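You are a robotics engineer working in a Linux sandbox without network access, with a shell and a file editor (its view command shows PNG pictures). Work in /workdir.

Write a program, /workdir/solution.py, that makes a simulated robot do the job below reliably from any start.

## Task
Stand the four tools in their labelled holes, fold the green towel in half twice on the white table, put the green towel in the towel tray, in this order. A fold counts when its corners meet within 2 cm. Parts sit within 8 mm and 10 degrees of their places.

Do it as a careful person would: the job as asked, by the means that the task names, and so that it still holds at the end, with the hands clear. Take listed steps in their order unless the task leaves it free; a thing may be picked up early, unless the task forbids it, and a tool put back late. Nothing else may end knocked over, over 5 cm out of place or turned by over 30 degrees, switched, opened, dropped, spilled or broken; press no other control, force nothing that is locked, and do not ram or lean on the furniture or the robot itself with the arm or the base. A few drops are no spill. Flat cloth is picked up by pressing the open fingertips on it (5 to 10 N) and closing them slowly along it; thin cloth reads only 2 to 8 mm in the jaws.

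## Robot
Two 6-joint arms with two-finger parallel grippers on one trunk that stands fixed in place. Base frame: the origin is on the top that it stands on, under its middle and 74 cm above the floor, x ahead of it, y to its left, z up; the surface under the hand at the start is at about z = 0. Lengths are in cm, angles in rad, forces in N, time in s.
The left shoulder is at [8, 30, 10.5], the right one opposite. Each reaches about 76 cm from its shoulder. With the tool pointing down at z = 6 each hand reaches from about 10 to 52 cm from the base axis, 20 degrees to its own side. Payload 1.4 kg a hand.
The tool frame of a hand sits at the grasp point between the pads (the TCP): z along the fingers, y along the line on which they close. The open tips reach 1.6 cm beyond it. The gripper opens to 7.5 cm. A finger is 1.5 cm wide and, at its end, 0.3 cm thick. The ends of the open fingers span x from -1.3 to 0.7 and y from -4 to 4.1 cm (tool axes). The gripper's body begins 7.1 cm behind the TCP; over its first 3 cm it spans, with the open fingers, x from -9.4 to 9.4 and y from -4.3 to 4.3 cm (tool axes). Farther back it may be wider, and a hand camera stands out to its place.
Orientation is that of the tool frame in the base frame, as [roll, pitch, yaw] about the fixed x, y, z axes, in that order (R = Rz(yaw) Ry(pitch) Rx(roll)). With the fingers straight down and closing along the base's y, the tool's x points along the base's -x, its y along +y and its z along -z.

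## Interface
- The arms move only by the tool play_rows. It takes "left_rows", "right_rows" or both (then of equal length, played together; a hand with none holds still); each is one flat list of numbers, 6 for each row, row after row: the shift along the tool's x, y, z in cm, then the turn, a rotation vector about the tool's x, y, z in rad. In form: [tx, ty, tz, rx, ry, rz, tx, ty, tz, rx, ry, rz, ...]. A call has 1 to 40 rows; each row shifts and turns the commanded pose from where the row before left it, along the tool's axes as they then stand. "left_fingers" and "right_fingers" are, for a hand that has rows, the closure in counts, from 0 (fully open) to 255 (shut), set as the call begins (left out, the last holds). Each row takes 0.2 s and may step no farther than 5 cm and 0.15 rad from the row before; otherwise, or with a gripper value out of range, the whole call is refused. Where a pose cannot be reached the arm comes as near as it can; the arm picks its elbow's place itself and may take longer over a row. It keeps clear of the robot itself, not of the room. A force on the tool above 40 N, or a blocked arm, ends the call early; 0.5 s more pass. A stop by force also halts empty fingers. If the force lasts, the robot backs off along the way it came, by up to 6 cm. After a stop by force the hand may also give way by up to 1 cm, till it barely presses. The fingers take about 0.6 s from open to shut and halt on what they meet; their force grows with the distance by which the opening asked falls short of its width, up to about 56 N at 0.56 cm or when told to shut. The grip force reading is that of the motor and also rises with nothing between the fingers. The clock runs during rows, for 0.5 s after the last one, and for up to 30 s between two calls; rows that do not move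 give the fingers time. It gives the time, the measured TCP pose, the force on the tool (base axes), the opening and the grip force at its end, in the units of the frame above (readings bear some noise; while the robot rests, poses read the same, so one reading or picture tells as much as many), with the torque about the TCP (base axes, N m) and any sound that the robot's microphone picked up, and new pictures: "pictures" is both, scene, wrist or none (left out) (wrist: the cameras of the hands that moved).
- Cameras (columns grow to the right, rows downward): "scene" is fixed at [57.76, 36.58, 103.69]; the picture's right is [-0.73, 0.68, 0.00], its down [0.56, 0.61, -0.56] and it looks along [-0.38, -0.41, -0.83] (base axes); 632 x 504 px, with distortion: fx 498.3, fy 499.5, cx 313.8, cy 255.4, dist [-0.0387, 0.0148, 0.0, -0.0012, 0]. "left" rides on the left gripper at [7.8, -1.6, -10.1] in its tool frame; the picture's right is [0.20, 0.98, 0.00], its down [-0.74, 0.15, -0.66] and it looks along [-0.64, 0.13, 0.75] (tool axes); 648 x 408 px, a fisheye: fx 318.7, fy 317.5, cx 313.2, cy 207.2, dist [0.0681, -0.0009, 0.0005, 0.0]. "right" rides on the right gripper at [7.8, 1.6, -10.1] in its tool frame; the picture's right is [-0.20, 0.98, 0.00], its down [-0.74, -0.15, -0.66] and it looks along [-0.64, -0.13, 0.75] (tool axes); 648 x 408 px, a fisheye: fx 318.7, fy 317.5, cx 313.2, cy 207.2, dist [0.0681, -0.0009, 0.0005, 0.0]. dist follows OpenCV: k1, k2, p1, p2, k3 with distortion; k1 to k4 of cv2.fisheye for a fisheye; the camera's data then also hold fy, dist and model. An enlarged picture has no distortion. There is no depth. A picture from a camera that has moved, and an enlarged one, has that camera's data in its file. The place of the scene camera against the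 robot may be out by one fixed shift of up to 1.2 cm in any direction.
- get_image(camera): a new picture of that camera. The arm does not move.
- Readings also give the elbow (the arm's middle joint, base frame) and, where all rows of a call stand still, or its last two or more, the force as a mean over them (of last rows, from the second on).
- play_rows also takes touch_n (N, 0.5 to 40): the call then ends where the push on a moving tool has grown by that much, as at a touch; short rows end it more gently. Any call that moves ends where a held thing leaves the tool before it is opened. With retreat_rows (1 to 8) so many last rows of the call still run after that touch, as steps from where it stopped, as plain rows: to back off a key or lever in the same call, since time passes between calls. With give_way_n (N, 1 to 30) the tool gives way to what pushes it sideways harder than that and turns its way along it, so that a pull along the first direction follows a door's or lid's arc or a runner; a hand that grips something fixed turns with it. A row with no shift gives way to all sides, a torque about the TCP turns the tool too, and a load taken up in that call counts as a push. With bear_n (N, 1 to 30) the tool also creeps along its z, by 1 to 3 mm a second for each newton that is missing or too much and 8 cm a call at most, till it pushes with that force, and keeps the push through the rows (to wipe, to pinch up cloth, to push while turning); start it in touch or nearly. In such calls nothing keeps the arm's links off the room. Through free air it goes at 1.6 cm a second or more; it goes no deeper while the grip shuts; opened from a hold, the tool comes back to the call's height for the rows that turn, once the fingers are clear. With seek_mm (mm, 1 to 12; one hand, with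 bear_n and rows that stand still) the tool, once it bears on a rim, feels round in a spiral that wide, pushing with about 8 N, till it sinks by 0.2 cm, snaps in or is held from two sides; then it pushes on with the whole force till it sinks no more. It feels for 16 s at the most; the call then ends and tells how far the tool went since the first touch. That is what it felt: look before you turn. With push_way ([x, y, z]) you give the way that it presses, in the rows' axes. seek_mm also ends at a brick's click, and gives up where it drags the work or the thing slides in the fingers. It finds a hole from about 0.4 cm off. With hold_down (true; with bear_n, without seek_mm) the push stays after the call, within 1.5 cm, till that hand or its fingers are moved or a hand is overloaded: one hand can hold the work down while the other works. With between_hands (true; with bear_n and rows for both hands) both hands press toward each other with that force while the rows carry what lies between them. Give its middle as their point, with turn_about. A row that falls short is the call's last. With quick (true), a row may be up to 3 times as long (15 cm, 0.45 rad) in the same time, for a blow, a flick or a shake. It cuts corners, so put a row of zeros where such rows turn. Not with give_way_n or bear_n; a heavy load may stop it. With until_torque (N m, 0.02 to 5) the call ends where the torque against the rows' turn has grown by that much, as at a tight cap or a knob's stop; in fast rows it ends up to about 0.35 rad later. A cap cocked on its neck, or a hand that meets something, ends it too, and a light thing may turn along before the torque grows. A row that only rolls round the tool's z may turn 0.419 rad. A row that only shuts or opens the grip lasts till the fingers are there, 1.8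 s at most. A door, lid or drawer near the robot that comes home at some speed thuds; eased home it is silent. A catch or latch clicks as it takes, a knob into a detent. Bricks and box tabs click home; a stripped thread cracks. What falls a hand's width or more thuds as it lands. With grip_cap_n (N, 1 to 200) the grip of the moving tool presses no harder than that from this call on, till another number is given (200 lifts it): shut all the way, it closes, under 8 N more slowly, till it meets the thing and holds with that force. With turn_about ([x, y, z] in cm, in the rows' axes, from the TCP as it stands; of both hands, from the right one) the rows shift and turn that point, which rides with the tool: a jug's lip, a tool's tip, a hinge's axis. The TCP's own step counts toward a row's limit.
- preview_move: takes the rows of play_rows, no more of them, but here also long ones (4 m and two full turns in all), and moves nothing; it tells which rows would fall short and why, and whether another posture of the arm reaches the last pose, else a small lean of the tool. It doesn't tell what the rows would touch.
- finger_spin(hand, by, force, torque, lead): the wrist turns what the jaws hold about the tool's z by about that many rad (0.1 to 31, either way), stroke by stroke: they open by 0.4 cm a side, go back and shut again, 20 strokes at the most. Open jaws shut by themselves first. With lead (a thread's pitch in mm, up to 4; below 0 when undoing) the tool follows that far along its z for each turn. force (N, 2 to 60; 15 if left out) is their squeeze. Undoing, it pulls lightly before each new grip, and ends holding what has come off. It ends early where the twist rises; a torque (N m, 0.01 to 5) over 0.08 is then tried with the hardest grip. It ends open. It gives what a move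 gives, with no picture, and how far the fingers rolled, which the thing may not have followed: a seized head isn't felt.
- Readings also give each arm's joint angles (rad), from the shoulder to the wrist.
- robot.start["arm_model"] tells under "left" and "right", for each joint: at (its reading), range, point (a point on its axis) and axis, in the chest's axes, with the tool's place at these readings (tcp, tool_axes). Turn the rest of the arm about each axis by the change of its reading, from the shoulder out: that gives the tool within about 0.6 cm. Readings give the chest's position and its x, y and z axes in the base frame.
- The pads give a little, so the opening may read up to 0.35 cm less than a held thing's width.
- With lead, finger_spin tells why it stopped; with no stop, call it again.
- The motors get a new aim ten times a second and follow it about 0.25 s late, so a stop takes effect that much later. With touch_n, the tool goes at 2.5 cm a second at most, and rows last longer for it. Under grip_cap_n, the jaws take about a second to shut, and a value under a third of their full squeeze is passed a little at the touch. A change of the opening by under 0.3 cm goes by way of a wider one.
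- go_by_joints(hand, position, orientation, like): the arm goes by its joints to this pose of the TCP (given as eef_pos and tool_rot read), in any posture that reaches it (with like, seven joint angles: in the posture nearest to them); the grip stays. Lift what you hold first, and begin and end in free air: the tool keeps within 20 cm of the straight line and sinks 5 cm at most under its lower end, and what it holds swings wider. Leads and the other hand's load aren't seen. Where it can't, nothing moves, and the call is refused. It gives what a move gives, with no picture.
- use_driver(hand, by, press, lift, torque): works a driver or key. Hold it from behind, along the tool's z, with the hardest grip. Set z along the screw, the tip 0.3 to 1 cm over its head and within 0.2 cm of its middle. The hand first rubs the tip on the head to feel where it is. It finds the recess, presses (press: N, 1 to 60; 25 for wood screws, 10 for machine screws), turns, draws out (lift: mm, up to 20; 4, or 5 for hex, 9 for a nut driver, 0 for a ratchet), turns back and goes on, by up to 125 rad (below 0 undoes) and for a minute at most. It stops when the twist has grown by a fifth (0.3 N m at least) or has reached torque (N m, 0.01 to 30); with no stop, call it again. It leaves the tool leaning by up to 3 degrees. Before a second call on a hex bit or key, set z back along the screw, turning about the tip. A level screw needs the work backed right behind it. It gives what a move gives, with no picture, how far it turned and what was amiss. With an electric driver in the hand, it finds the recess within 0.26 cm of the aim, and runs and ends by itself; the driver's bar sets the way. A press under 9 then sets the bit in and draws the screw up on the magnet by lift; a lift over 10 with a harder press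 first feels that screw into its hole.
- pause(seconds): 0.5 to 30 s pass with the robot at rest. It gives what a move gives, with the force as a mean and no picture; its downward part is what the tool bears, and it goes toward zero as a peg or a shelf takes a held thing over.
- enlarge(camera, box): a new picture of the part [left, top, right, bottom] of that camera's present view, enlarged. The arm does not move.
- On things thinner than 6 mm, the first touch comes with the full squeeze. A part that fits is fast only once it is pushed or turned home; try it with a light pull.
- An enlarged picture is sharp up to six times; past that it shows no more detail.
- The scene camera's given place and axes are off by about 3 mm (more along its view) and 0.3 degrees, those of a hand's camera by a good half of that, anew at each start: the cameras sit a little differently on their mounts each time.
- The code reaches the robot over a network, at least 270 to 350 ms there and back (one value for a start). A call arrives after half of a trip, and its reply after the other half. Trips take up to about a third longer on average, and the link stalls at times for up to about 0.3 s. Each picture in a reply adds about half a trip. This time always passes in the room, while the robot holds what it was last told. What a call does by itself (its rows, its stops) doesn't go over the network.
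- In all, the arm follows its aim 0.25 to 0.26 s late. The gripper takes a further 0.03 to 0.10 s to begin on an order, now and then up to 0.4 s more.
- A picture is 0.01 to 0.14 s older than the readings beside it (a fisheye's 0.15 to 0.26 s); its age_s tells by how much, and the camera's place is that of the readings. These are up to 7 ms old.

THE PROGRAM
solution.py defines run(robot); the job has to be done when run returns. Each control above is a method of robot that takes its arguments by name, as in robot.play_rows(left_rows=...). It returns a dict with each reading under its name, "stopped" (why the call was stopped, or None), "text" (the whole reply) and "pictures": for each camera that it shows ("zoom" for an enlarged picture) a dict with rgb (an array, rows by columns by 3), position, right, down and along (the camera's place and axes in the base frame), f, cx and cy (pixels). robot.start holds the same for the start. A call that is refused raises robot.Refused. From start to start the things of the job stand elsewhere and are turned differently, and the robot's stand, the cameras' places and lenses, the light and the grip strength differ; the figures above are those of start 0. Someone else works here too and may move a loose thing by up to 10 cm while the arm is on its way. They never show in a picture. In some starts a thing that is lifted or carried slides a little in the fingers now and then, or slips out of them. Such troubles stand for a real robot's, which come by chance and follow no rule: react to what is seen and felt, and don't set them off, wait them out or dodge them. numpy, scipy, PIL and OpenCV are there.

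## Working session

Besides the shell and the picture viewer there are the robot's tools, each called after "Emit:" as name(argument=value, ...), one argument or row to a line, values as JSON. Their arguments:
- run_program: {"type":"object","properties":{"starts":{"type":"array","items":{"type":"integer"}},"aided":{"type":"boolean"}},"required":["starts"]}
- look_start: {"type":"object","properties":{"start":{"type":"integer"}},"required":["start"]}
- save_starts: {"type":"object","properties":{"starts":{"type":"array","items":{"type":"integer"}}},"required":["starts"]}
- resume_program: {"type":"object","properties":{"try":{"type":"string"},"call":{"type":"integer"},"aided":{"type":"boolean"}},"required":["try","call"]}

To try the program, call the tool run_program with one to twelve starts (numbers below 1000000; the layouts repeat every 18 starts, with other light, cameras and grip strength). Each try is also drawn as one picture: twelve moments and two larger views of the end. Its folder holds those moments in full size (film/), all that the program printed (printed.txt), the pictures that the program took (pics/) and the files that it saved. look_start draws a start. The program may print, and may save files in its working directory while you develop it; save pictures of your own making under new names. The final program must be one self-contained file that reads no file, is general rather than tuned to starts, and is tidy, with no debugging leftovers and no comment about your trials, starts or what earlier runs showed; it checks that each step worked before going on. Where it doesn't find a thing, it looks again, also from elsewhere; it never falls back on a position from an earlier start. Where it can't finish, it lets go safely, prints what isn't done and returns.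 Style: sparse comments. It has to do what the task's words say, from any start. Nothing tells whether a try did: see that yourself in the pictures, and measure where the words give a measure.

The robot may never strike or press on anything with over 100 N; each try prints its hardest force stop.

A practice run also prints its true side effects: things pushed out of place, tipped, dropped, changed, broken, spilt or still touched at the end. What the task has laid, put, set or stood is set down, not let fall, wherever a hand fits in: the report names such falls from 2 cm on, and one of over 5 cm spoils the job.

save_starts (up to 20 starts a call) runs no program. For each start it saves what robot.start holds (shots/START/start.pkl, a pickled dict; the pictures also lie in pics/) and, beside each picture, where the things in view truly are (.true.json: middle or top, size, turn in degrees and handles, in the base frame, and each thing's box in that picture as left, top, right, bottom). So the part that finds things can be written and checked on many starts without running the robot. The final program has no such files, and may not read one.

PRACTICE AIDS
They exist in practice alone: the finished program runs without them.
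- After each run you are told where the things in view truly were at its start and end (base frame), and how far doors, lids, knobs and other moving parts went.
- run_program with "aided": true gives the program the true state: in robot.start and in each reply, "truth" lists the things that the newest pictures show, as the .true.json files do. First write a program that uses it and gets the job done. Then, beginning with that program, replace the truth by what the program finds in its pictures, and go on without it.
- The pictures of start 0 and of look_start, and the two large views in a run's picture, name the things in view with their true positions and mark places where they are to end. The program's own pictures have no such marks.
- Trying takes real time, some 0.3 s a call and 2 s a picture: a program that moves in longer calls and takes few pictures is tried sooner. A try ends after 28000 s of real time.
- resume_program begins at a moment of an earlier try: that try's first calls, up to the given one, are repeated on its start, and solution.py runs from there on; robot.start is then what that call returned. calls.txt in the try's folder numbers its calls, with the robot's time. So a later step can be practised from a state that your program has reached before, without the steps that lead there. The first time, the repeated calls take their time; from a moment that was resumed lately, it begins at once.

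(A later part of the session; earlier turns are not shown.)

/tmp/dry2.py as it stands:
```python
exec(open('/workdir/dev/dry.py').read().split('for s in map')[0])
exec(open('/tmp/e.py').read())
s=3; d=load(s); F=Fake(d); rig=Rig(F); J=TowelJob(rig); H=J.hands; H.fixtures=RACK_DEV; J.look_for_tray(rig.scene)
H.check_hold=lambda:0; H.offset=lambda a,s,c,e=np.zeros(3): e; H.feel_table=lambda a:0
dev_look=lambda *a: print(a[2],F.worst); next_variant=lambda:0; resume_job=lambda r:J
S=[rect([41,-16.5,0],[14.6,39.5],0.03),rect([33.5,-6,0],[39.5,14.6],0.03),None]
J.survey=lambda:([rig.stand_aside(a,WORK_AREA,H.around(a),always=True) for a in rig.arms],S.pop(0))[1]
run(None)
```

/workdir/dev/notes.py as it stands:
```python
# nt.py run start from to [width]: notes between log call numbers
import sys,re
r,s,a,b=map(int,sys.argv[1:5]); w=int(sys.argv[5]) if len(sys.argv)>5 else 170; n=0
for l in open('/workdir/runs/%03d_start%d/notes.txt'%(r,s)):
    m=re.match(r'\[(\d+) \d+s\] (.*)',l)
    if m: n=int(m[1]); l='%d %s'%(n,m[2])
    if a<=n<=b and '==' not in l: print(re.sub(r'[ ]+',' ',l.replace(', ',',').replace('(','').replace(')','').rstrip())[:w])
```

```bash
cd /workdir && python3 dev/notes.py 67 60 176 252 250 | grep -v match; echo; python3 dev/notes.py 67 61 159 237 250 | grep -v match; echo; python3 dev/notes.py 67 71 170 250 250 | grep -v match
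```

```text
177 680 [[26.7,-38.2],102,[33.2,-39.7],93,[47.5,-31.5],93,[35.0,5.6],96,[24.5,1.9],106] [[47.7,-31.7,0.4],[33.4,-40.1,0.2],[29.1,-2.5,0.2],[35.3,5.7,0.7]],0.58,2.2
177 flaps [[35.03, 5.55],[ 47.47,-31.54],2,np.True_,0.0,-0.24]
177 end [35.24 5.84 0. ] [ 47.75 -31.61 0. ] [[47.7,-31.7,0.4],[33.4,-40.1,0.2],[29.1,-2.5,0.2],[35.3,5.7,0.7]]
186 shoved [[44.01,-7.1 , 0.28],[ 1. ,-3.1, 6.4],0.146,[ 42.9 ,-29.94, -0.07],[-2.9,-0.4, 7.8],0.403] [[50.8,-38.4,0.4],[34.6,-41.1,0.2],[44.0,-4.8,0.2],[52.7,0.7,-0.4]]
192 end [53.41 1.3 0. ] [ 52.94 -38.24 0. ] [[52.8,-38.2,-0.5],[36.7,-41.3,0.2],[44.5,-4.8,0.2],[52.6,1.1,-0.9]]
203 shoved [[44.26,-7.23, 0.28],[ 4.4,-0.9, 7. ],0.220,[ 42.93,-29.8 , 0.05],[ 5.1,-0.4, 7.6],0.481] [[52.7,-38.1,0.0],[36.7,-41.4,0.2],[44.3,-4.9,0.2],[52.5,1.2,-0.6]]
209 end [52.26 1.36 0. ] [ 52.75 -38.03 0. ] [[52.5,-38.1,0.1],[36.5,-41.5,0.2],[43.5,-4.8,0.2],[51.8,1.3,-0.2]]
216 felt left -0.064 0.1 [51.51 2.85 -0.36]
225 felt right 0.034 0.45 [ 51.14 -40.83 -0.27]
231 around [[51.5,-1.4,-0.3],[51.0,-36.5,-0.4]] [[52.5,-38.1,0.1],[36.5,-41.5,0.2],[43.5,-4.8,0.2],[51.8,1.3,-0.2]]
233 gripped [0.18,0.19] [[-0.5 ,-2.87,-0.06],[-1.54, 1.65, 0.03]] 34.865
235 clamped [[51.8,-1.5,-0.5],[51.2,-36.4,-0.4]] [[52.4,-37.2,1.2],[37.5,-42.0,0.2],[44.7,-5.0,0.2],[52.2,0.3,1.1]]
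236 hanging [] [[54.2,-37.0,27.0],[45.0,-37.7,0.1],[44.7,-0.3,0.1],[52.2,0.0,27.3]]
237 drawn in [] [[31.8,-36.7,14.1],[42.3,-38.3,0.1],[43.0,0.1,0.1],[30.4,0.3,14.0]]
238 872 [[23.6,-37.8],68,[27.8,-38.9],134,[45.1,-38.4],94,[45.7,0.3],96,[26.5,3.2],131,[23.6,0.7],125] [[31.8,-36.7,14.1],[42.3,-38.3,0.1],[43.0,0.1,0.1],[30.4,0.3,14.0]],0.58,14.1
238 lower [[45.92, 0.51, 0. ],[ 45.23,-38.65, 0. ]]
243 low [[45.3,-2.3,1.5],[43.5,-37.0,1.4]] [[44.9,-37.8,3.2],[42.3,-38.3,0.1],[42.3,-0.1,0.1],[45.5,-0.7,3.2]]
246 opened [[45.3,-2.3,1.6],[43.7,-36.9,1.5]] [[44.0,-38.0,3.2],[42.3,-38.3,0.1],[42.3,-0.1,0.1],[44.7,-0.6,2.7]]
 ! 247 None ['right hand out of reach,approached as far as the arm can: row 10 row 10: joint 4 at its end 1 is at the shoulder; short by 0.8 cm and 0.0 rad']
251 517 [[33.6,-39.2],94,[45.5,-38.3],104,[44.8,0.3],96,[32.7,0.4],91] [[44.6,-38.5,2.5],[42.3,-38.3,0.1],[42.3,-0.1,0.1],[45.2,-0.1,1.7]],0.45,2.5
251 strip? [13.28 39.81 0. ] 0.979 [-2.3, 0.2,-2.4],[-2.9, 0. ,-1.6],[ 0.6,38.4,-0.8],'max 38.5 38.5'
251 end [32.32 0.48 0. ] [45.19 0.42 0. ] [[44.6,-38.5,2.5],[42.3,-38.3,0.1],[42.3,-0.1,0.1],[45.2,-0.1,1.7]]

160 667 [[27.1,-38.1],101,[36.9,-38.9],99,[45.7,-33.6],91,[36.6,4.2],94,[24.0,1.4],95] [[45.9,-33.7,0.1],[37.2,-39.1,0.1],[28.8,-1.9,0.2],[36.6,4.6,0.1]],0.56,1.9
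160 flaps [[36.59, 4.17],[ 45.72,-33.62],2,np.True_,0.0,-0.42]
160 end [36.85 4.48 0. ] [ 45.83 -33.68 0. ] [[45.9,-33.7,0.1],[37.2,-39.1,0.1],[28.8,-1.9,0.2],[36.6,4.6,0.1]]
171 shoved [[43.33,-7.77, 0.63],[-3.5, 1.4, 6.3],0.190,[ 43.27,-30.49, 0.12],[-3.2, 0.2, 8.8],0.449] [[51.8,-38.2,-0.4],[42.1,-41.5,0.1],[42.6,-3.4,0.2],[51.4,1.2,0.1]]
177 end [52.24 1.01 0. ] [ 53.39 -37.89 0. ] [[52.3,-37.9,-2.3],[43.8,-41.5,0.1],[43.0,-3.6,0.2],[51.8,1.1,-0.1]]
188 shoved [[44.27,-6.69, 0.61],[-1.8, 1.3, 4.9],0.123,[ 43.79,-30.37, 0.15],[ 3.1,-0.2, 8.5],0.459] [[52.6,-38.1,-1.1],[43.2,-41.5,0.1],[43.1,-3.6,0.2],[51.9,1.0,-0.1]]
194 end [52.12 1.15 0. ] [ 52.46 -38.3 0. ] [[52.0,-38.3,-0.7],[42.4,-41.5,0.1],[43.0,-3.5,0.2],[51.7,1.2,-0.1]]
201 felt left 0.281 0.1 [51.2 2.81 -0.02]
210 felt right -0.215 0.45 [ 51.57 -40.09 -0.52]
216 around [[51.2,-1.4,-0.1],[51.7,-35.9,-0.8]] [[52.0,-38.3,-0.7],[42.4,-41.5,0.1],[43.0,-3.5,0.2],[51.7,1.2,-0.1]]
218 gripped [0.16,0.18] [[-0.7 ,-2.67, 0.28],[-0.96, 2.91,-0.22]] 33.876
220 clamped [[51.4,-1.5,-0.4],[51.5,-35.4,-0.4]] [[51.7,-37.1,0.9],[43.5,-41.8,0.1],[43.9,-3.5,0.2],[52.2,0.0,0.3]]
221 hanging [] [[53.0,-36.6,27.1],[44.9,-38.4,0.1],[45.9,0.7,0.1],[53.6,-0.2,26.8]]
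222 drawn in [] [[30.5,-37.0,13.3],[42.1,-38.8,0.1],[41.8,0.1,0.1],[31.0,0.0,13.1]]
223 945 [[44.7,-38.9],93,[44.5,0.0],98,[24.9,2.7],137,[21.3,1.9],102,[20.5,-38.4],76] [[30.5,-37.0,13.3],[42.1,-38.8,0.1],[41.8,0.1,0.1],[31.0,0.0,13.1]],0.58,13.3
223 lower [[44.79, 0.38, 0. ],[ 45.03,-38.9 , 0. ]]
228 low [[43.9,-2.2,1.7],[43.9,-36.2,1.1]] [[44.0,-37.8,2.5],[42.8,-39.0,0.1],[41.9,0.1,0.1],[44.6,-0.9,2.4]]
231 opened [[43.9,-2.2,1.6],[44.0,-36.1,1.1]] [[44.3,-38.3,2.4],[43.2,-39.2,0.1],[41.9,0.2,0.1],[44.2,-0.8,2.3]]
236 532 [[33.0,-39.7],92,[45.8,-39.1],91,[44.8,-0.1],96,[31.9,-0.0],90] [[44.7,-38.9,1.2],[43.2,-39.1,0.1],[41.9,0.2,0.1],[44.6,-0.2,1.2]],0.46,1.6
236 strip? [13.64 39.85 0. ] 0.979 [-1.5,-0.2,-1.1],[-2.7, 0.4,-1.1],[-0.1,38.7, 0. ],'max 39.3 39.3'
236 end [31.67 0.11 0. ] [44.91 0.28 0. ] [[44.7,-38.9,1.2],[43.2,-39.1,0.1],[41.9,0.2,0.1],[44.6,-0.2,1.2]]

172 down ['left',[-0.2 ,-0.14],0.450,0.04,'right',[-0.47, 0.07],0.431,-0.059]
176 gripped [0.21,0.24] [[16.4,0.0,0.1],[38.6,-6.2,0.1],[32.3,-41.7,3.0],[42.6,-29.2,0.1]]
177 hanging [0.21,0.24] [[56.2,0.2,22.9],[56.6,-2.5,1.5],[59.5,-35.9,-1.6],[58.4,-37.4,22.8]]
178 taut? 34.119 [ 1.24 -0.21]
179 taut? 35.378 [2.93 1.11]
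180 taut? 35.747 [1.81 2.72]
181 taut? 35.873 [1.71 3.07]
189 698 [[26.5,-40.0],74,[32.3,-41.0],83,[44.3,-37.6],89,[40.7,1.6],96,[25.2,-0.1],100] [[33.5,0.0,0.4],[41.0,1.4,0.1],[44.5,-37.6,0.6],[34.7,-38.6,0.3]],0.59,3.2
189 flaps [[40.75, 1.61],[ 44.27,-37.57],2,np.True_,0.0,-0.23]
189 end [41.19 1.92 0. ] [ 44.93 -37.23 0. ] [[33.5,0.0,0.4],[41.0,1.4,0.1],[44.5,-37.6,0.6],[34.7,-38.6,0.3]]
200 shoved [[43.3 ,-8.29, 0.82],[-3.1, 2.4, 5.8],0.175,[ 43.93,-29.39, -0.03],[-0.2, 0.2, 7.5],0.427] [[44.9,-0.5,0.3],[52.2,0.3,-0.2],[51.4,-38.2,0.4],[41.7,-38.2,0.3]]
206 end [52.36 1.48 0. ] [ 52.61 -37.8 0. ] [[44.8,-0.4,0.3],[52.1,0.9,-0.2],[52.5,-38.1,-1.5],[43.3,-38.3,0.3]]
213 felt left -0.192 0.1 [51.42 2.25 -0.49]
222 felt right 0.224 0.45 [ 51.59 -41.28 -0.08]
228 around [[51.4,-2.0,-0.6],[51.6,-37.0,-0.0]] [[44.8,-0.4,0.3],[52.1,0.9,-0.2],[52.5,-38.1,-1.5],[43.3,-38.3,0.3]]
230 gripped [0.17,0.18] [[-0.85,-3.56,-0.19],[-0.9 , 0.91, 0.22]] 34.814
232 clamped [[51.5,-2.1,-0.8],[51.7,-36.9,0.2]] [[46.7,-0.6,0.3],[52.5,0.3,0.7],[52.7,-36.1,0.4],[43.4,-38.3,0.3]]
233 hanging [] [[44.8,0.2,0.1],[52.8,0.0,26.4],[55.1,-36.3,26.1],[47.8,-38.7,0.1]]
234 drawn in [] [[48.7,1.4,0.1],[31.0,0.1,13.4],[31.9,-36.3,12.5],[48.8,-38.0,0.1]]
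235 919 [[24.2,-38.6],135,[30.5,-44.4],90,[48.6,-37.5],102,[48.5,1.5],91,[28.9,-3.7],84,[24.8,-16.1],122] [[48.7,1.4,0.1],[31.0,0.1,13.4],[31.9,-36.3,12.5],[48.8,-38.0,0.1]],0.71,13.4
235 lower [[48.67, 1.75, 0. ],[ 48.84,-38.22, 0. ]]
240 low [[47.7,-2.3,1.2],[47.8,-37.0,1.5]] [[48.6,1.4,0.1],[48.5,-0.2,2.8],[48.8,-36.2,1.8],[49.4,-38.1,0.1]]
243 opened [[47.7,-2.4,1.2],[47.8,-36.9,1.5]] [[48.6,1.4,0.1],[48.1,-0.1,2.3],[48.3,-37.3,2.1],[49.4,-38.1,0.1]]
 ! 244 None ['right hand out of reach,approached as far as the arm can: row 7 row 7: joint 4 at its end 1 is at the shoulder; short by 0.6 cm and 0.0 rad']
249 593 [[35.0,-38.8],85,[47.9,-39.1],102,[48.4,1.5],93,[34.2,0.9],100] [[48.6,1.4,0.1],[48.3,0.6,0.4],[48.3,-37.3,2.2],[49.4,-38.1,0.1]],0.52,2.2
249 strip? [14.9 40.98 0. ] 0.972 [-0.3,-0.8, 0.3],[-1.1, 0.8, 2.1],[ 0.8,-39.5, 0. ],'max 39.5 39.5'
249 end [33.76 1.4 0. ] [48.41 1.67 0. ] [[48.6,1.4,0.1],[48.3,0.6,0.4],[48.3,-37.3,2.2],[49.4,-38.1,0.1]]
```

```bash
cd /workdir && python3 dev/sm.py 67 | cut -c1-700; cat dev/dry2.py
```

```text
60: @89 UNRAVEL g.16 c116:0.00 c129:0.16 span134:45.7 @142 SMOOTH g.18,.15 @177 FOLD_ONCE g.18,.19 @251 FOLD_TWICE <no clear way for the right hand> @271 UNRAVEL g.18 c305:0.16 span312:45.1 @320 SMOOTH g.22,.45 @350 UNRAVEL g.24 c377:0.21 span383:45.2 @391 UNRAVEL max 37.4 37.4 real time 1540 cpu 38
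61: @85 UNRAVEL g.15 c113:0.16 span118:45.6 @126 SMOOTH g.22,.2 @160 FOLD_ONCE g.16,.18 @236 FOLD_TWICE <no clear way for the right hand> @258 UNRAVEL g.25 c290:0.21 span300:44.5 @308 UNRAVEL g.26 c340:0.34 span349:40.5 @357 FOLD_ONCE <the towel did not come to lie at the table's e> @424 FOLD_ONCE <the towel did not come to lie at the table's e> @493 FOLD_ONCE max 47.2 47.2 real time 1924 cpu 54
62: @102 UNRAVEL g.18 c130:0.16 span135:45.6 @143 SMOOTH g.28,.24 @173 FOLD_ONCE g.14,.2 @232 FOLD_ONCE g.24,.21 @325 UNRAVEL g.31 c354:0.07 span361:45.4 <the towel is out of reach> @373 UNRAVEL g.22 c400:0.18 span405:45.4 @413 UNRAVEL max 45.5 45.5 real time 1578 cpu 40
63: @86 UNRAVEL g.15 c112:0.00 <no clear way for the left hand> @122 UNRAVEL g.24 c152:0.20 span159:45.1 @167 UNRAVEL g.24 c191:0.01 c203:3.25 c215:0.14 <the left hand does not hold the towel> @227 UNRAVEL max 23.1 23.1 real time 988 cpu 22
64: @96 UNRAVEL g.23 c121:0.16 span127:45.6 @135 SMOOTH g.28,.2 @165 FOLD_ONCE <the towel did not come to lie at the table's e> @231 FOLD_ONCE <the towel did not come to lie at the table's e> @301 FOLD_ONCE <the towel did not come to lie at the table's e> @371 SMOOTH g.22,.4 @432 UNRAVEL g.38 c464:0.20 span475:44.7 @483 UNRAVEL g.3 c511:0.19 span516:45.4 @524 FOLD_ONCE max 49.1 49.1 real time 1900 cpu 57
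65: @105 UNRAVEL g.15 c134:0.00 <no clear way for the left hand> @144 UNRAVEL g.29 <out of the left hand's reach> @172 UNRAVEL g.2 <out of the left hand's reach> @210 UNRAVEL max 13.4 13.5 real time 929 cpu 22
66: @88 UNRAVEL g.19 c113:0.19 span118:45.7 @126 UNRAVEL g.21 c152:0.20 span157:45.3 @165 SMOOTH g.25,.25 @201 SMOOTH g.51,.81 <the right hand does not hold the towel> @229 SMOOTH g.61,.21 @261 UNRAVEL g.35 c288:0.29 span295:42.0 @303 UNRAVEL max 34.8 34.9 real time 1257 cpu 28
67: <stopped in row 9 (right hand): the held thing > @110 UNRAVEL g.19 c135:0.16 span140:45.5 @148 SMOOTH g.35,.25 @175 UNRAVEL g.3 c204:0.23 span214:44.8 g.02 <the left hand does not hold the towel> @237 UNRAVEL g.28 c264:0.19 span269:45.3 @277 UNRAVEL max 46.3 46.3 real time 1327 cpu 27
68: @97 UNRAVEL g.17 c122:0.63 span128:45.1 @136 SMOOTH g.24,.23 @169 FOLD_ONCE g.17,.28 @228 SMOOTH <the towel is out of reach> @236 SMOOTH <the towel is out of reach> @244 SMOOTH <the towel is out of reach> @252 UNRAVEL g.21 c282:0.20 span291:43.5 g.21 @320 UNRAVEL g.18 c344:0.25 span349:45.7 @357 SMOOTH g.25,.17 @389 FOLD_ONCE <the towel did not come to lie at the table's e> @458 FOLD_ONCE max 41.9 41.9 real time 1913 cpu 49
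69: @95 UNRAVEL g.18 c124:0.78 c136:0.18 span142:45.6 @150 SMOOTH g.28,.27 @184 FOLD_ONCE g.14,.17 @243 UNRAVEL g.31 c282:0.39 span291:38.9 @299 UNRAVEL g.21 c328:1.02 c340:0.29 span348:44.7 @356 UNRAVEL max 44.3 44.3 real time 1396 cpu 30
70: @87 UNRAVEL g.22 c115:0.16 span122:45.3 @130 SMOOTH g.24,.24 @162 FOLD_ONCE <the towel did not come to lie at the table's e> @231 FOLD_ONCE <the towel did not come to lie at the table's e> @300 FOLD_ONCE <the towel did not come to lie at the table's e> @366 FOLD_ONCE g.15,.18 @425 UNRAVEL g.29 c456:0.19 span467:44.9 g.28 @496 SMOOTH g.2,.16 @529 FOLD_ONCE max 39.8 39.8 real time 1854 cpu 57
71: @104 UNRAVEL g.18 c131:0.18 span136:45.7 @144 SMOOTH g.21,.24 @189 FOLD_ONCE g.17,.18 @249 FOLD_TWICE <no clear way for the right hand> @269 UNRAVEL g.0 <the right hand does not hold the towel> @295 UNRAVEL g.0 <the right hand does not hold the towel> @316 UNRAVEL max 37.6 37.6 real time 1081 cpu 32
exec(open('/workdir/dev/dry.py').read().split('for s in map')[0])
dev_look=lambda *a: 0; show=lambda s:0
def setup(s):
    global F,rig,J,H
    d=load(s); F=Fake(d); rig=Rig(F); J=TowelJob(rig); H=J.hands; H.fixtures=RACK_DEV
    t=truth(s)["tray"]; J.tray=Pose(at(t["top"],0),turn(UP*wrap(np.radians(t["yaw"]-90),np.pi))); J.look_for_tray(rig.scene)
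    H.check_hold=lambda:0; H.offset=lambda a,s,c,e=np.zeros(3): e
    def feel(arm,way): rig.go(arm,arm.pose.moved(way*(1.4 if way[2] else tip_of(arm)[0]-51)))
    J.clamps.feel=feel
    rim=J.tray.to_world(QUADRANTS*at(TRAY_HALF,0)+2.3*UP); walls_=[rod(a,b,0.2) for a,b in zip(rim,np.roll(rim,1,0))]; play=F.play_rows
    def pr(**k):
        n=len(k.get('left_rows',k.get('right_rows')))
        for i in range(0,n,6):
            r=play(**{a:(b[i:i+6] if a.endswith('_rows') else b) for a,b in k.items()})
            for a in F.arms.values():
                if a.name+'_rows' in k and a.pose.pos[2]<14 and a.pose.pos[1]>-10:
                    c,rr=hand_balls(a,a.opening); F.rim=min(F.rim,min((w(a.pose.to_world(c))-rr).min() for w in walls_))
            (c1,r1),(c2,r2)=(all_balls(a,a.pose) for a in F.arms.values()); F.gap=min(F.gap,(cdist(c1,c2)-r1[:,None]-r2).min())
        return r
    F.play_rows=pr; F.rim=F.gap=99
def attempt(name,f,shapes):
    aside=lambda:[rig.stand_aside(a,WORK_AREA,H.around(a),always=True) for a in rig.arms]
    J.survey=lambda:(aside(),shapes.pop(0))[1]; J.close_up=lambda s:shapes.pop(0)
    aside(); F.worst=9; F.rows=0; F.rim=F.gap=99
    try: r=f(shapes.pop(0)); aside()
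    except Failed as e:
        import traceback; tb=traceback.extract_tb(e.__traceback__); r=(e,[t.name for t in tb][2:])
        t=e.__traceback__
        while t.tb_next: t=t.tb_next
        r=r+tuple(t.tb_frame.f_locals.get(k) for k in ('point','pitch','yaw')); H.holding=set()
    print(name,r,round(F.worst,2),F.rows,'rim %.1f gap %.1f'%(F.rim,F.gap),end=' | ')
for s in map(int,sys.argv[1:]):
    setup(s); print(s,end=' ')
    attempt('once',J.fold_once,[rect([36,-19,0],[19,39],0.05),rect([42.8,-18.5,0],[19,39]),rect([37,-18.5,0],[20,39])])
    attempt('twice',J.fold_twice,[rect([41,-17,0],[14.6,39.5],0.03),rect([32.7,-6,0],[39.5,14.6]),rect([35,-6,0],[26,14.6])])
    attempt('put',J.put_away,[rect([38,-6,0],[20,15],0.05),rect([42.5,-6,0],[20,15])]); print()
```

```bash
cd /workdir && python3 dev/notes.py 67 63 100 123 200 | grep -v match; echo; python3 dev/notes.py 67 63 180 228 200 | grep -v match; echo;  python3 dev/notes.py 67 65 120 211 200 | grep -v "match\|down"; echo;  python3 dev/notes.py 67 60 105 135 200 | grep -v "match\|down"
```

```text
101 gripped [0.15] [[21.3,-13.8,0.1],[28.8,-20.7,1.1],[28.5,3.7,0.1],[23.9,1.1,0.1]]
106 sighted [ 31.46 -25.98 21.85] -0.332 [[32.4,-26.6,40.3],[30.4,-26.8,63.2],[31.2,-25.5,30.2],[32.1,-26.1,21.1]]
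108 near [ 31.55 -25.91 21.93] -1.042 [[32.3,-26.5,40.3],[30.4,-26.8,63.2],[31.2,-25.3,30.2],[32.0,-26.0,21.1]]
111 around [[32.6,-27.6,22.4]] [[32.2,-26.5,40.3],[30.4,-26.8,63.2],[31.2,-25.2,30.2],[32.1,-25.9,21.1]]
112 caught 0.00 [[32.4,-26.5,40.3],[30.4,-26.8,63.2],[31.2,-25.6,30.3],[32.8,-27.9,21.9]]
115 route 0 7 4 -1.106
Trying again: no clear way for the left hand
122 229 [[21.3,-25.6],130,[29.7,-29.5],99,[39.5,-28.6],64,[40.2,-17.7],111,[35.9,-14.8],127,[28.7,-14.5],136,[19.7,-18.6],107] [[37.3,-25.0,0.1],[33.5,-25.7,3.2],[30.0,-23.8,0.6],[32.1,-25.5,0.1]],0.1

180 gripped [0.24] [[26.8,-41.6,0.1],[23.4,-22.6,0.1],[16.2,-0.1,2.0],[32.4,-13.5,0.1]]
186 sighted [ 25.27 -25.77 18.75] -2.813 [[25.5,-25.5,18.1],[30.2,-29.1,27.1],[29.7,-28.9,63.2],[34.4,-28.6,39.2]]
188 near [ 25.28 -25.76 18.9 ] -0.75 [[25.5,-25.5,18.1],[30.2,-29.1,27.1],[29.7,-28.9,63.2],[34.3,-28.6,39.2]]
190 around [[26.5,-27.0,19.5]] [[26.7,-26.5,18.1],[30.6,-28.9,27.1],[29.7,-28.9,63.2],[34.5,-28.5,39.2]]
191 caught 0.01 [[27.4,-26.9,18.1],[30.7,-28.6,27.1],[29.7,-28.9,63.2],[35.4,-27.6,39.3]]
194 route 0 7 4 -1.096
198 sighted [ 26.71 -26.69 19.02] -2.483 [[26.6,-25.9,18.1],[30.3,-28.9,27.1],[29.7,-28.9,63.2],[35.0,-28.2,39.3]]
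200 near [ 26.65 -26.69 18.85] -1.75 [[26.5,-25.8,18.1],[30.2,-28.9,27.1],[29.7,-28.9,63.2],[34.9,-28.3,39.3]]
202 around [[26.2,-29.1,20.2]] [[25.5,-25.7,18.1],[29.7,-29.3,27.2],[29.7,-28.9,63.2],[34.6,-29.1,39.4]]
203 caught 3.25 [[26.1,-26.1,18.1],[28.9,-29.8,27.3],[29.7,-28.9,63.2],[34.4,-29.0,39.4]]
205 route 0 7 4 -0.742
209 sighted [ 26.6 -26.33 18.98] -2.788 [[26.6,-25.6,18.1],[30.0,-29.0,27.1],[29.7,-28.9,63.2],[34.8,-28.4,39.3]]
211 near [ 26.74 -26.16 18.94] -0.75 [[26.6,-25.6,18.1],[30.0,-29.0,27.1],[29.7,-28.9,63.2],[34.8,-28.4,39.3]]
214 around [[29.0,-28.5,20.9]] [[29.1,-27.2,18.2],[30.8,-29.1,27.2],[29.7,-28.9,63.2],[35.3,-28.5,39.4]]
215 caught 0.14 [[30.0,-28.7,18.6],[30.2,-28.9,27.1],[29.7,-28.9,63.2],[35.1,-28.2,39.4]]
Trying again: the left hand does not hold the towel
 ! 221 None ['left hand out of reach,approached as far as the arm can: row 4 row 4: joint 4 at its end 1 is at the shoulder; short by 1.8 cm and 0.087 rad']
 ! 222 stopped in row 11 left hand: the held thing left the tool; the commanded pose is now the measured one ['stopped in row 11 left hand: the held thing left the tool; the commanded pose is now the 
227 269 [[41.6,-43.8],118,[50.6,-36.1],95,[46.8,-28.3],130,[39.2,-20.8],110,[33.1,-22.0],122] [[32.6,-21.7,0.1],[43.2,-35.0,0.1],[43.3,-25.3,1.6],[50.7,-36.1,0.1]],0.22,3.6
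STOPPED
END rel [[-9.9,7.8,-0.4],[0.8,-5.5,-0.4],[0.8,4.2,1.1],[8.2,-6.6,-0.4]] max 23.1 23.1 real time 988 cpu 22

123 gripped [0.15] [[21.3,-13.8,0.1],[29.3,-20.4,1.2],[28.5,3.7,0.1],[23.9,1.1,0.1]]
128 sighted [ 31.94 -25.74 20.91] 0.258 [[32.6,-25.1,36.3],[32.7,-26.4,60.4],[32.9,-23.5,27.0],[32.8,-24.9,17.7]]
130 near [ 32.13 -25.63 20.52] -1.117 [[32.6,-25.2,36.3],[32.7,-26.4,60.4],[32.8,-23.6,27.0],[32.7,-25.0,17.7]]
133 around [[32.9,-27.4,21.2]] [[32.8,-25.4,36.3],[32.6,-26.4,60.4],[33.0,-23.9,27.0],[33.5,-25.9,17.8]]
134 caught 0.00 [[32.6,-25.5,36.3],[32.6,-26.4,60.4],[33.0,-23.9,27.0],[33.9,-28.0,19.1]]
137 route 0 7 4 -0.803
Trying again: no clear way for the left hand
144 245 [[24.4,-24.8],129,[29.2,-28.8],80,[34.3,-32.2],98,[41.6,-29.3],136,[36.0,-12.8],106,[22.8,-20.1],123] [[35.3,-32.8,2.1],[35.1,-27.0,3.4],[30.5,-22.0,0.3],[32.4,-24.7,0.1]],0.2,8.7
156 gripped [0.29] [[35.4,-33.0,1.6],[37.8,-27.2,0.2],[30.9,-21.9,0.4],[33.7,-24.0,0.1]]
161 sighted [ 36.67 -20.03 26.38] -1.089 [[32.9,-27.8,26.5],[37.6,-19.3,23.2],[34.2,-20.8,44.3],[36.6,-26.1,57.6]]
165 sighted [ 37.9 -21.54 27.58] -0.207 [[32.9,-27.8,26.5],[37.6,-19.4,23.2],[34.2,-20.8,44.3],[36.6,-26.1,57.7]]
Trying again: out of the left hand's reach
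172 199 [[27.5,-31.1],123,[36.2,-30.2],112,[33.3,-16.7],111,[24.4,-15.5],109] [[33.3,-30.5,0.1],[33.3,-16.5,0.4],[28.1,-26.8,2.4],[36.4,-24.8,2.5]],0.16,6.8
198 gripped [0.2] [[33.4,-30.4,0.1],[33.6,-17.0,1.0],[29.1,-27.3,2.9],[37.8,-24.0,2.1]]
203 sighted [ 37.58 -24.5 37.68] 0.963 [[32.9,-23.0,35.3],[42.0,-25.8,35.8],[31.9,-22.5,43.5],[34.5,-25.9,50.1]]
Trying again: out of the left hand's reach
210 229 [[24.8,-27.2],99,[34.5,-32.7],129,[40.3,-30.7],99,[25.9,-13.7],104] [[29.1,-21.6,0.1],[34.2,-29.7,0.1],[26.4,-18.8,2.0],[29.6,-24.3,1.3]],0.2,6.5
STOPPED
END rel [[-0.7,2.0,-0.8],[4.4,-6.1,-0.8],[-3.4,4.8,1.1],[-0.2,-0.7,0.4]] max 13.4 13.5 real time 929 cpu 22

106 gripped [0.16] [[21.3,-13.8,0.1],[29.6,-20.2,1.2],[28.5,3.7,0.1],[23.9,1.1,0.1]]
111 sighted [ 33.56 -25.28 16.8 ] -0.081 [[34.0,-25.0,35.7],[33.2,-26.4,60.1],[34.2,-23.7,26.6],[33.1,-25.5,17.4]]
113 near [ 33.48 -25.3 17.04] -1.358 [[33.9,-25.1,35.7],[33.2,-26.4,60.1],[34.0,-23.7,26.6],[33.0,-25.6,17.4]]
115 around [[33.9,-27.0,17.7]] [[34.0,-25.0,35.7],[33.2,-26.4,60.1],[34.2,-23.6,26.6],[33.2,-25.4,17.4]]
116 caught 0.00 [[33.5,-25.2,35.7],[33.2,-26.5,60.1],[33.7,-24.0,26.7],[32.5,-27.7,18.2]]
119 route 0 7 4 -0.203
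123 sighted [ 33.24 -24.27 16.79] -1.11 [[34.0,-24.9,35.7],[33.2,-26.5,60.1],[34.3,-23.5,26.6],[33.4,-25.3,17.4]]
125 near [ 33.05 -24.51 16.96] -0.75 [[34.0,-25.0,35.7],[33.2,-26.5,60.1],[34.2,-23.6,26.6],[33.3,-25.4,17.4]]
128 around [[35.0,-26.3,18.3]] [[34.2,-25.0,35.7],[33.2,-26.5,60.1],[34.6,-23.6,26.6],[34.0,-25.4,17.4]]
129 caught 0.16 [[33.5,-25.1,35.8],[33.2,-26.5,60.2],[33.9,-23.7,26.6],[34.8,-27.2,18.6]]
133 taut? 43.914 [-0.4 1.79]
134 taut? 45.707 [-0.36 -0.5 ]
134 span 45.707 [[47.0,-23.7,2.1],[53.5,-37.8,26.2],[42.6,-5.1,20.8],[39.8,5.7,26.4]]
```

```bash
cd /workdir && python3 dev/lm.py 4 400 full 67_63 108 111 188 190 67_65 130 133 67_60 113 115 125 128 67_61 110 112
```

```text
(no output)
```

View /workdir/v/m.png

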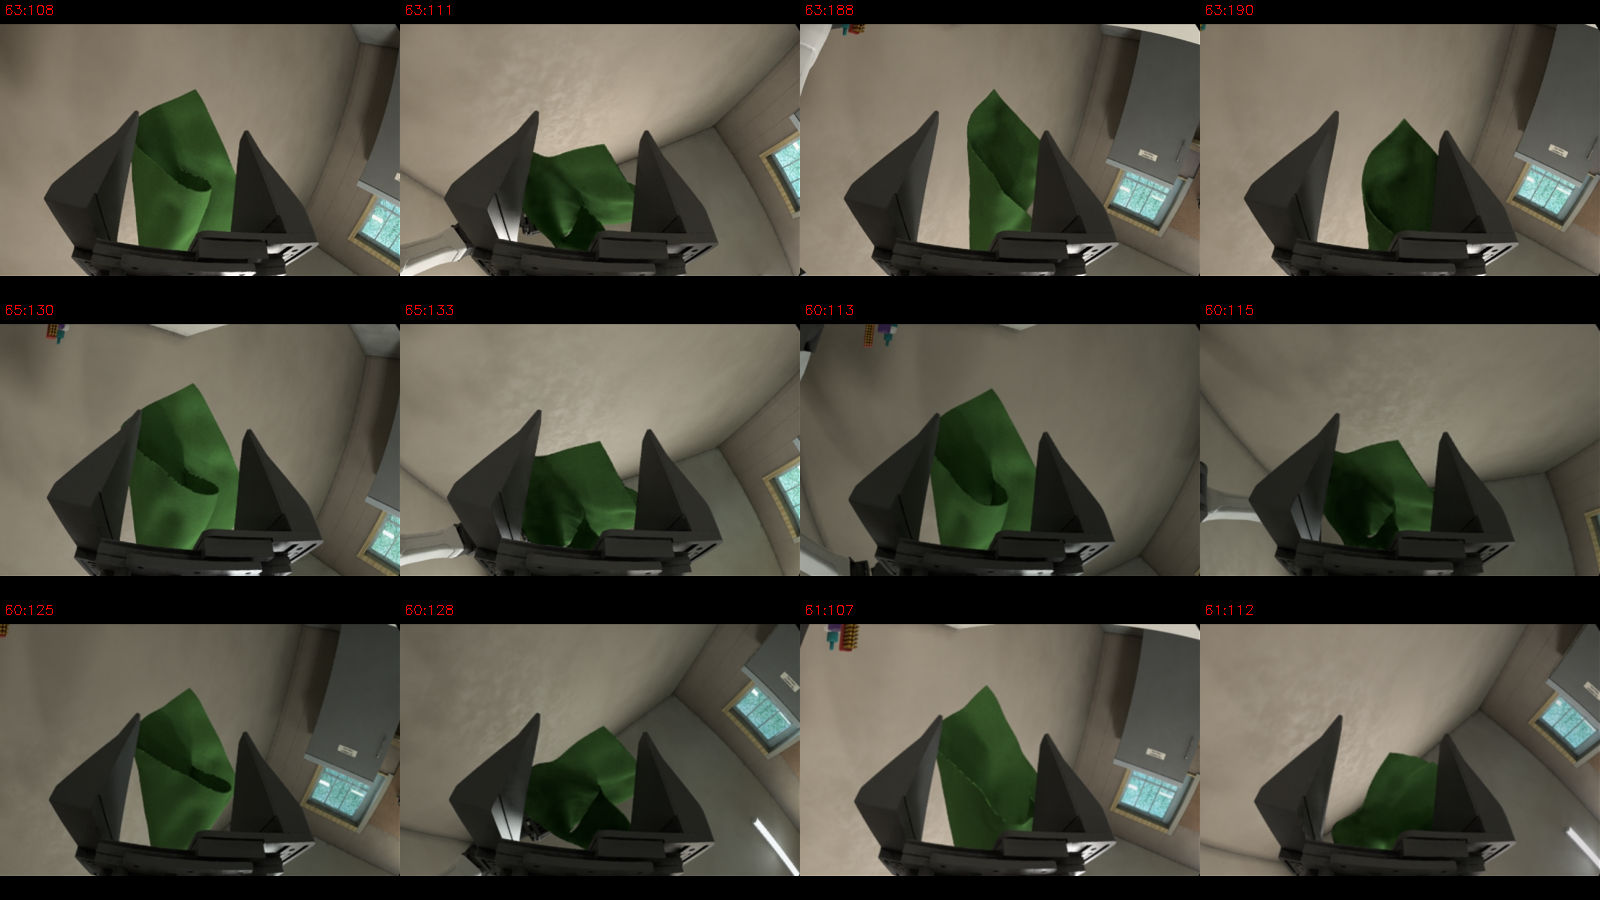

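```bash
cd /workdir && python3 dev/lm.py 4 400 67_60 142 320 350 391 67_61 308 67_62 413 67_63 167 67_64 483 67_66 126 165 201 67_67 148 175 277 67_68 320 67_69 356; for a in "60 142" "60 320" "60 350" "60 391" "61 308" "62 413" "63 167" "64 483" "66 126" "66 165" "66 201" "67 148" "67 175" "67 277" "68 320" "69 356"; do set -- $a; echo -n "$1: "; python3 dev/notes.py 67 $1 $2 $2 330 | grep -v "flaps \[\]"; done
```

```text
60: 142 567 [[28.8,-43.2],74,[45.5,-23.7],94,[33.8,-6.7],111,[17.7,1.4],91] [[45.8,-23.8,0.5],[29.0,-43.3,0.8],[30.5,-9.6,0.1],[18.3,1.4,1.5]],0.48,3.9
142 flaps [[33.82,-6.72],[ 28.76,-43.18],1,np.False_,0.076,-0.36]
60: 320 507 [[27.2,-41.1],86,[37.0,-31.8],127,[19.5,0.8],85,[9.1,-7.5],91] [[36.3,-34.7,1.4],[34.2,-32.2,0.1],[19.2,0.8,0.1],[19.2,-1.5,1.5]],0.44,2.3
320 flaps [[19.53, 0.76],[ 37.05,-31.79],1,np.True_,0.013,-0.31]
60: 350 539 [[26.2,-40.2],99,[34.5,-39.4],115,[44.3,-9.3],94,[32.0,-1.4],113,[25.3,-1.6],96] [[34.8,-39.5,0.8],[32.7,-36.0,0.1],[44.5,-9.1,0.1],[33.2,-2.4,1.6]],0.47,3.5
60: 391 676 [[27.2,-41.4],77,[38.9,-29.3],131,[40.1,-4.2],96,[14.0,-0.8],79] [[40.3,-4.0,0.1],[14.1,-1.5,0.1],[39.1,-29.3,0.1],[27.1,-34.1,2.3]],0.58,2.9
STOPPED
END rel [[10.1,13.2,-0.5],[-16.0,15.7,-0.5],[9.0,-12.1,-0.5],[-3.0,-16.9,1.6]] max 37.4 37.4 real time 1540 cpu 38
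61: 308 486 [[24.8,-38.1],92,[37.0,-27.3],112,[35.1,-11.5],108,[16.8,2.9],95] [[33.5,-30.5,0.3],[37.2,-27.2,1.1],[19.2,3.7,0.1],[35.5,-11.8,1.3]],0.41,3.9
62: 413 661 [[28.2,-44.0],63,[45.0,-22.6],96,[40.1,-7.6],120,[15.7,-0.1],90] [[37.8,-8.2,0.1],[15.8,0.2,0.6],[45.5,-22.8,0.1],[29.3,-43.2,1.5]],0.56,3.0
STOPPED
END rel [[5.7,10.3,-0.5],[-16.3,18.7,0.0],[13.4,-4.3,-0.5],[-2.8,-24.7,0.9]] max 45.5 45.5 real time 1578 cpu 40
63: 167 511 [[24.0,-40.6],129,[28.3,-43.0],108,[34.1,-9.2],129,[16.1,-0.4],62] [[26.8,-41.6,0.1],[23.4,-22.6,0.1],[16.2,-0.1,0.4],[32.4,-13.5,0.1]],0.42,3.6
64: 483 710 [[13.3,0.6],71,[23.2,-41.7],80,[40.2,-6.2],101] [[24.0,-30.8,0.2],[31.7,-32.8,0.1],[12.9,0.7,0.2],[40.8,-6.1,1.0]],0.59,3.9
66: 126 672 [[27.0,-43.7],57,[47.2,-23.1],93,[14.9,-0.2],67] [[47.4,-23.1,0.1],[28.8,-43.9,1.9],[36.0,-11.4,0.1],[15.8,0.4,1.0]],0.55,3.1
66: 165 652 [[29.6,-44.3],84,[43.6,-24.0],96,[36.9,-7.4],115,[15.5,-0.4],93] [[32.4,-9.6,0.1],[15.4,-0.2,0.4],[43.9,-24.1,0.4],[30.1,-44.4,0.1]],0.53,3.5
165 flaps [[36.93,-7.38],[ 29.58,-44.29],1,np.False_,0.052,-0.5]
165 flaps [[36.93,-7.38],[ 29.58,-44.29],1,np.False_,0.052,-0.5]
66: 201 560 [[26.6,-38.0],93,[34.0,-39.0],111,[41.4,-35.7],94,[36.3,2.9],92,[24.7,1.6],93] [[30.3,-1.2,0.2],[36.3,3.1,0.1],[41.6,-36.0,0.5],[35.8,-37.5,0.1]],0.47,3.2
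201 flaps [[36.25, 2.93],[ 33.95,-39.03],1,np.False_,0.256,-0.51,[36.25, 2.93],[ 41.37,-35.73],2,np.True_,0.0,-0.48]
67: 148 649 [[25.9,-43.7],98,[31.6,-45.4],69,[42.0,-28.6],99,[37.1,-6.5],95,[16.2,0.3],81,[14.0,-3.6],116] [[16.1,0.5,0.1],[37.4,-6.6,0.1],[31.8,-44.9,1.4],[42.4,-28.9,0.3]],0.56,2.1
148 flaps [[16.15, 0.34],[ 41.99,-28.61],2,np.False_,0.057,-0.4]
148 flaps [[16.15, 0.34],[ 41.99,-28.61],2,np.False_,0.057,-0.4]
67: 175 639 [[27.8,-39.8],83,[33.5,-40.5],94,[44.8,-36.4],95,[36.5,1.8],95,[23.9,-2.3],104] [[31.9,0.0,0.3],[36.8,1.7,0.1],[45.3,-36.6,0.1],[34.8,-38.7,0.6]],0.55,3.0
67: 277 553 [[27.3,-45.0],37,[46.0,-25.1],95,[33.9,-11.7],137,[15.8,-0.3],86] [[16.0,-0.1,0.1],[34.4,-13.2,1.1],[27.3,-45.0,0.7],[46.4,-25.4,0.1]],0.49,3.6
STOPPED
END rel [[-15.0,20.8,-0.4],[3.4,7.7,0.6],[-3.7,-24.1,0.2],[15.4,-4.5,-0.4]] max 46.3 46.3 real time 1327 cpu 27
68: 320 476 [[27.2,-41.0],101,[34.1,-41.4],91,[37.8,-4.3],126,[35.1,0.4],98,[23.2,-2.5],100] [[37.9,-3.2,0.9],[35.5,0.6,0.1],[26.6,-34.2,0.1],[34.3,-41.7,0.1]],0.41,2.9
69: 356 750 [[20.2,-40.9],113,[30.8,-43.4],101,[39.7,-5.9],100,[13.9,-0.9],58] [[35.2,-33.1,0.7],[29.8,-43.1,0.1],[40.3,-6.0,1.0],[16.0,-1.0,0.9]],0.62,2.5
STOPPED
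END rel [[4.9,-12.3,0.0],[-0.5,-22.3,-0.6],[10.0,14.8,0.3],[-14.3,19.8,0.2]] max 44.3 44.3 real time 1396 cpu 30
```

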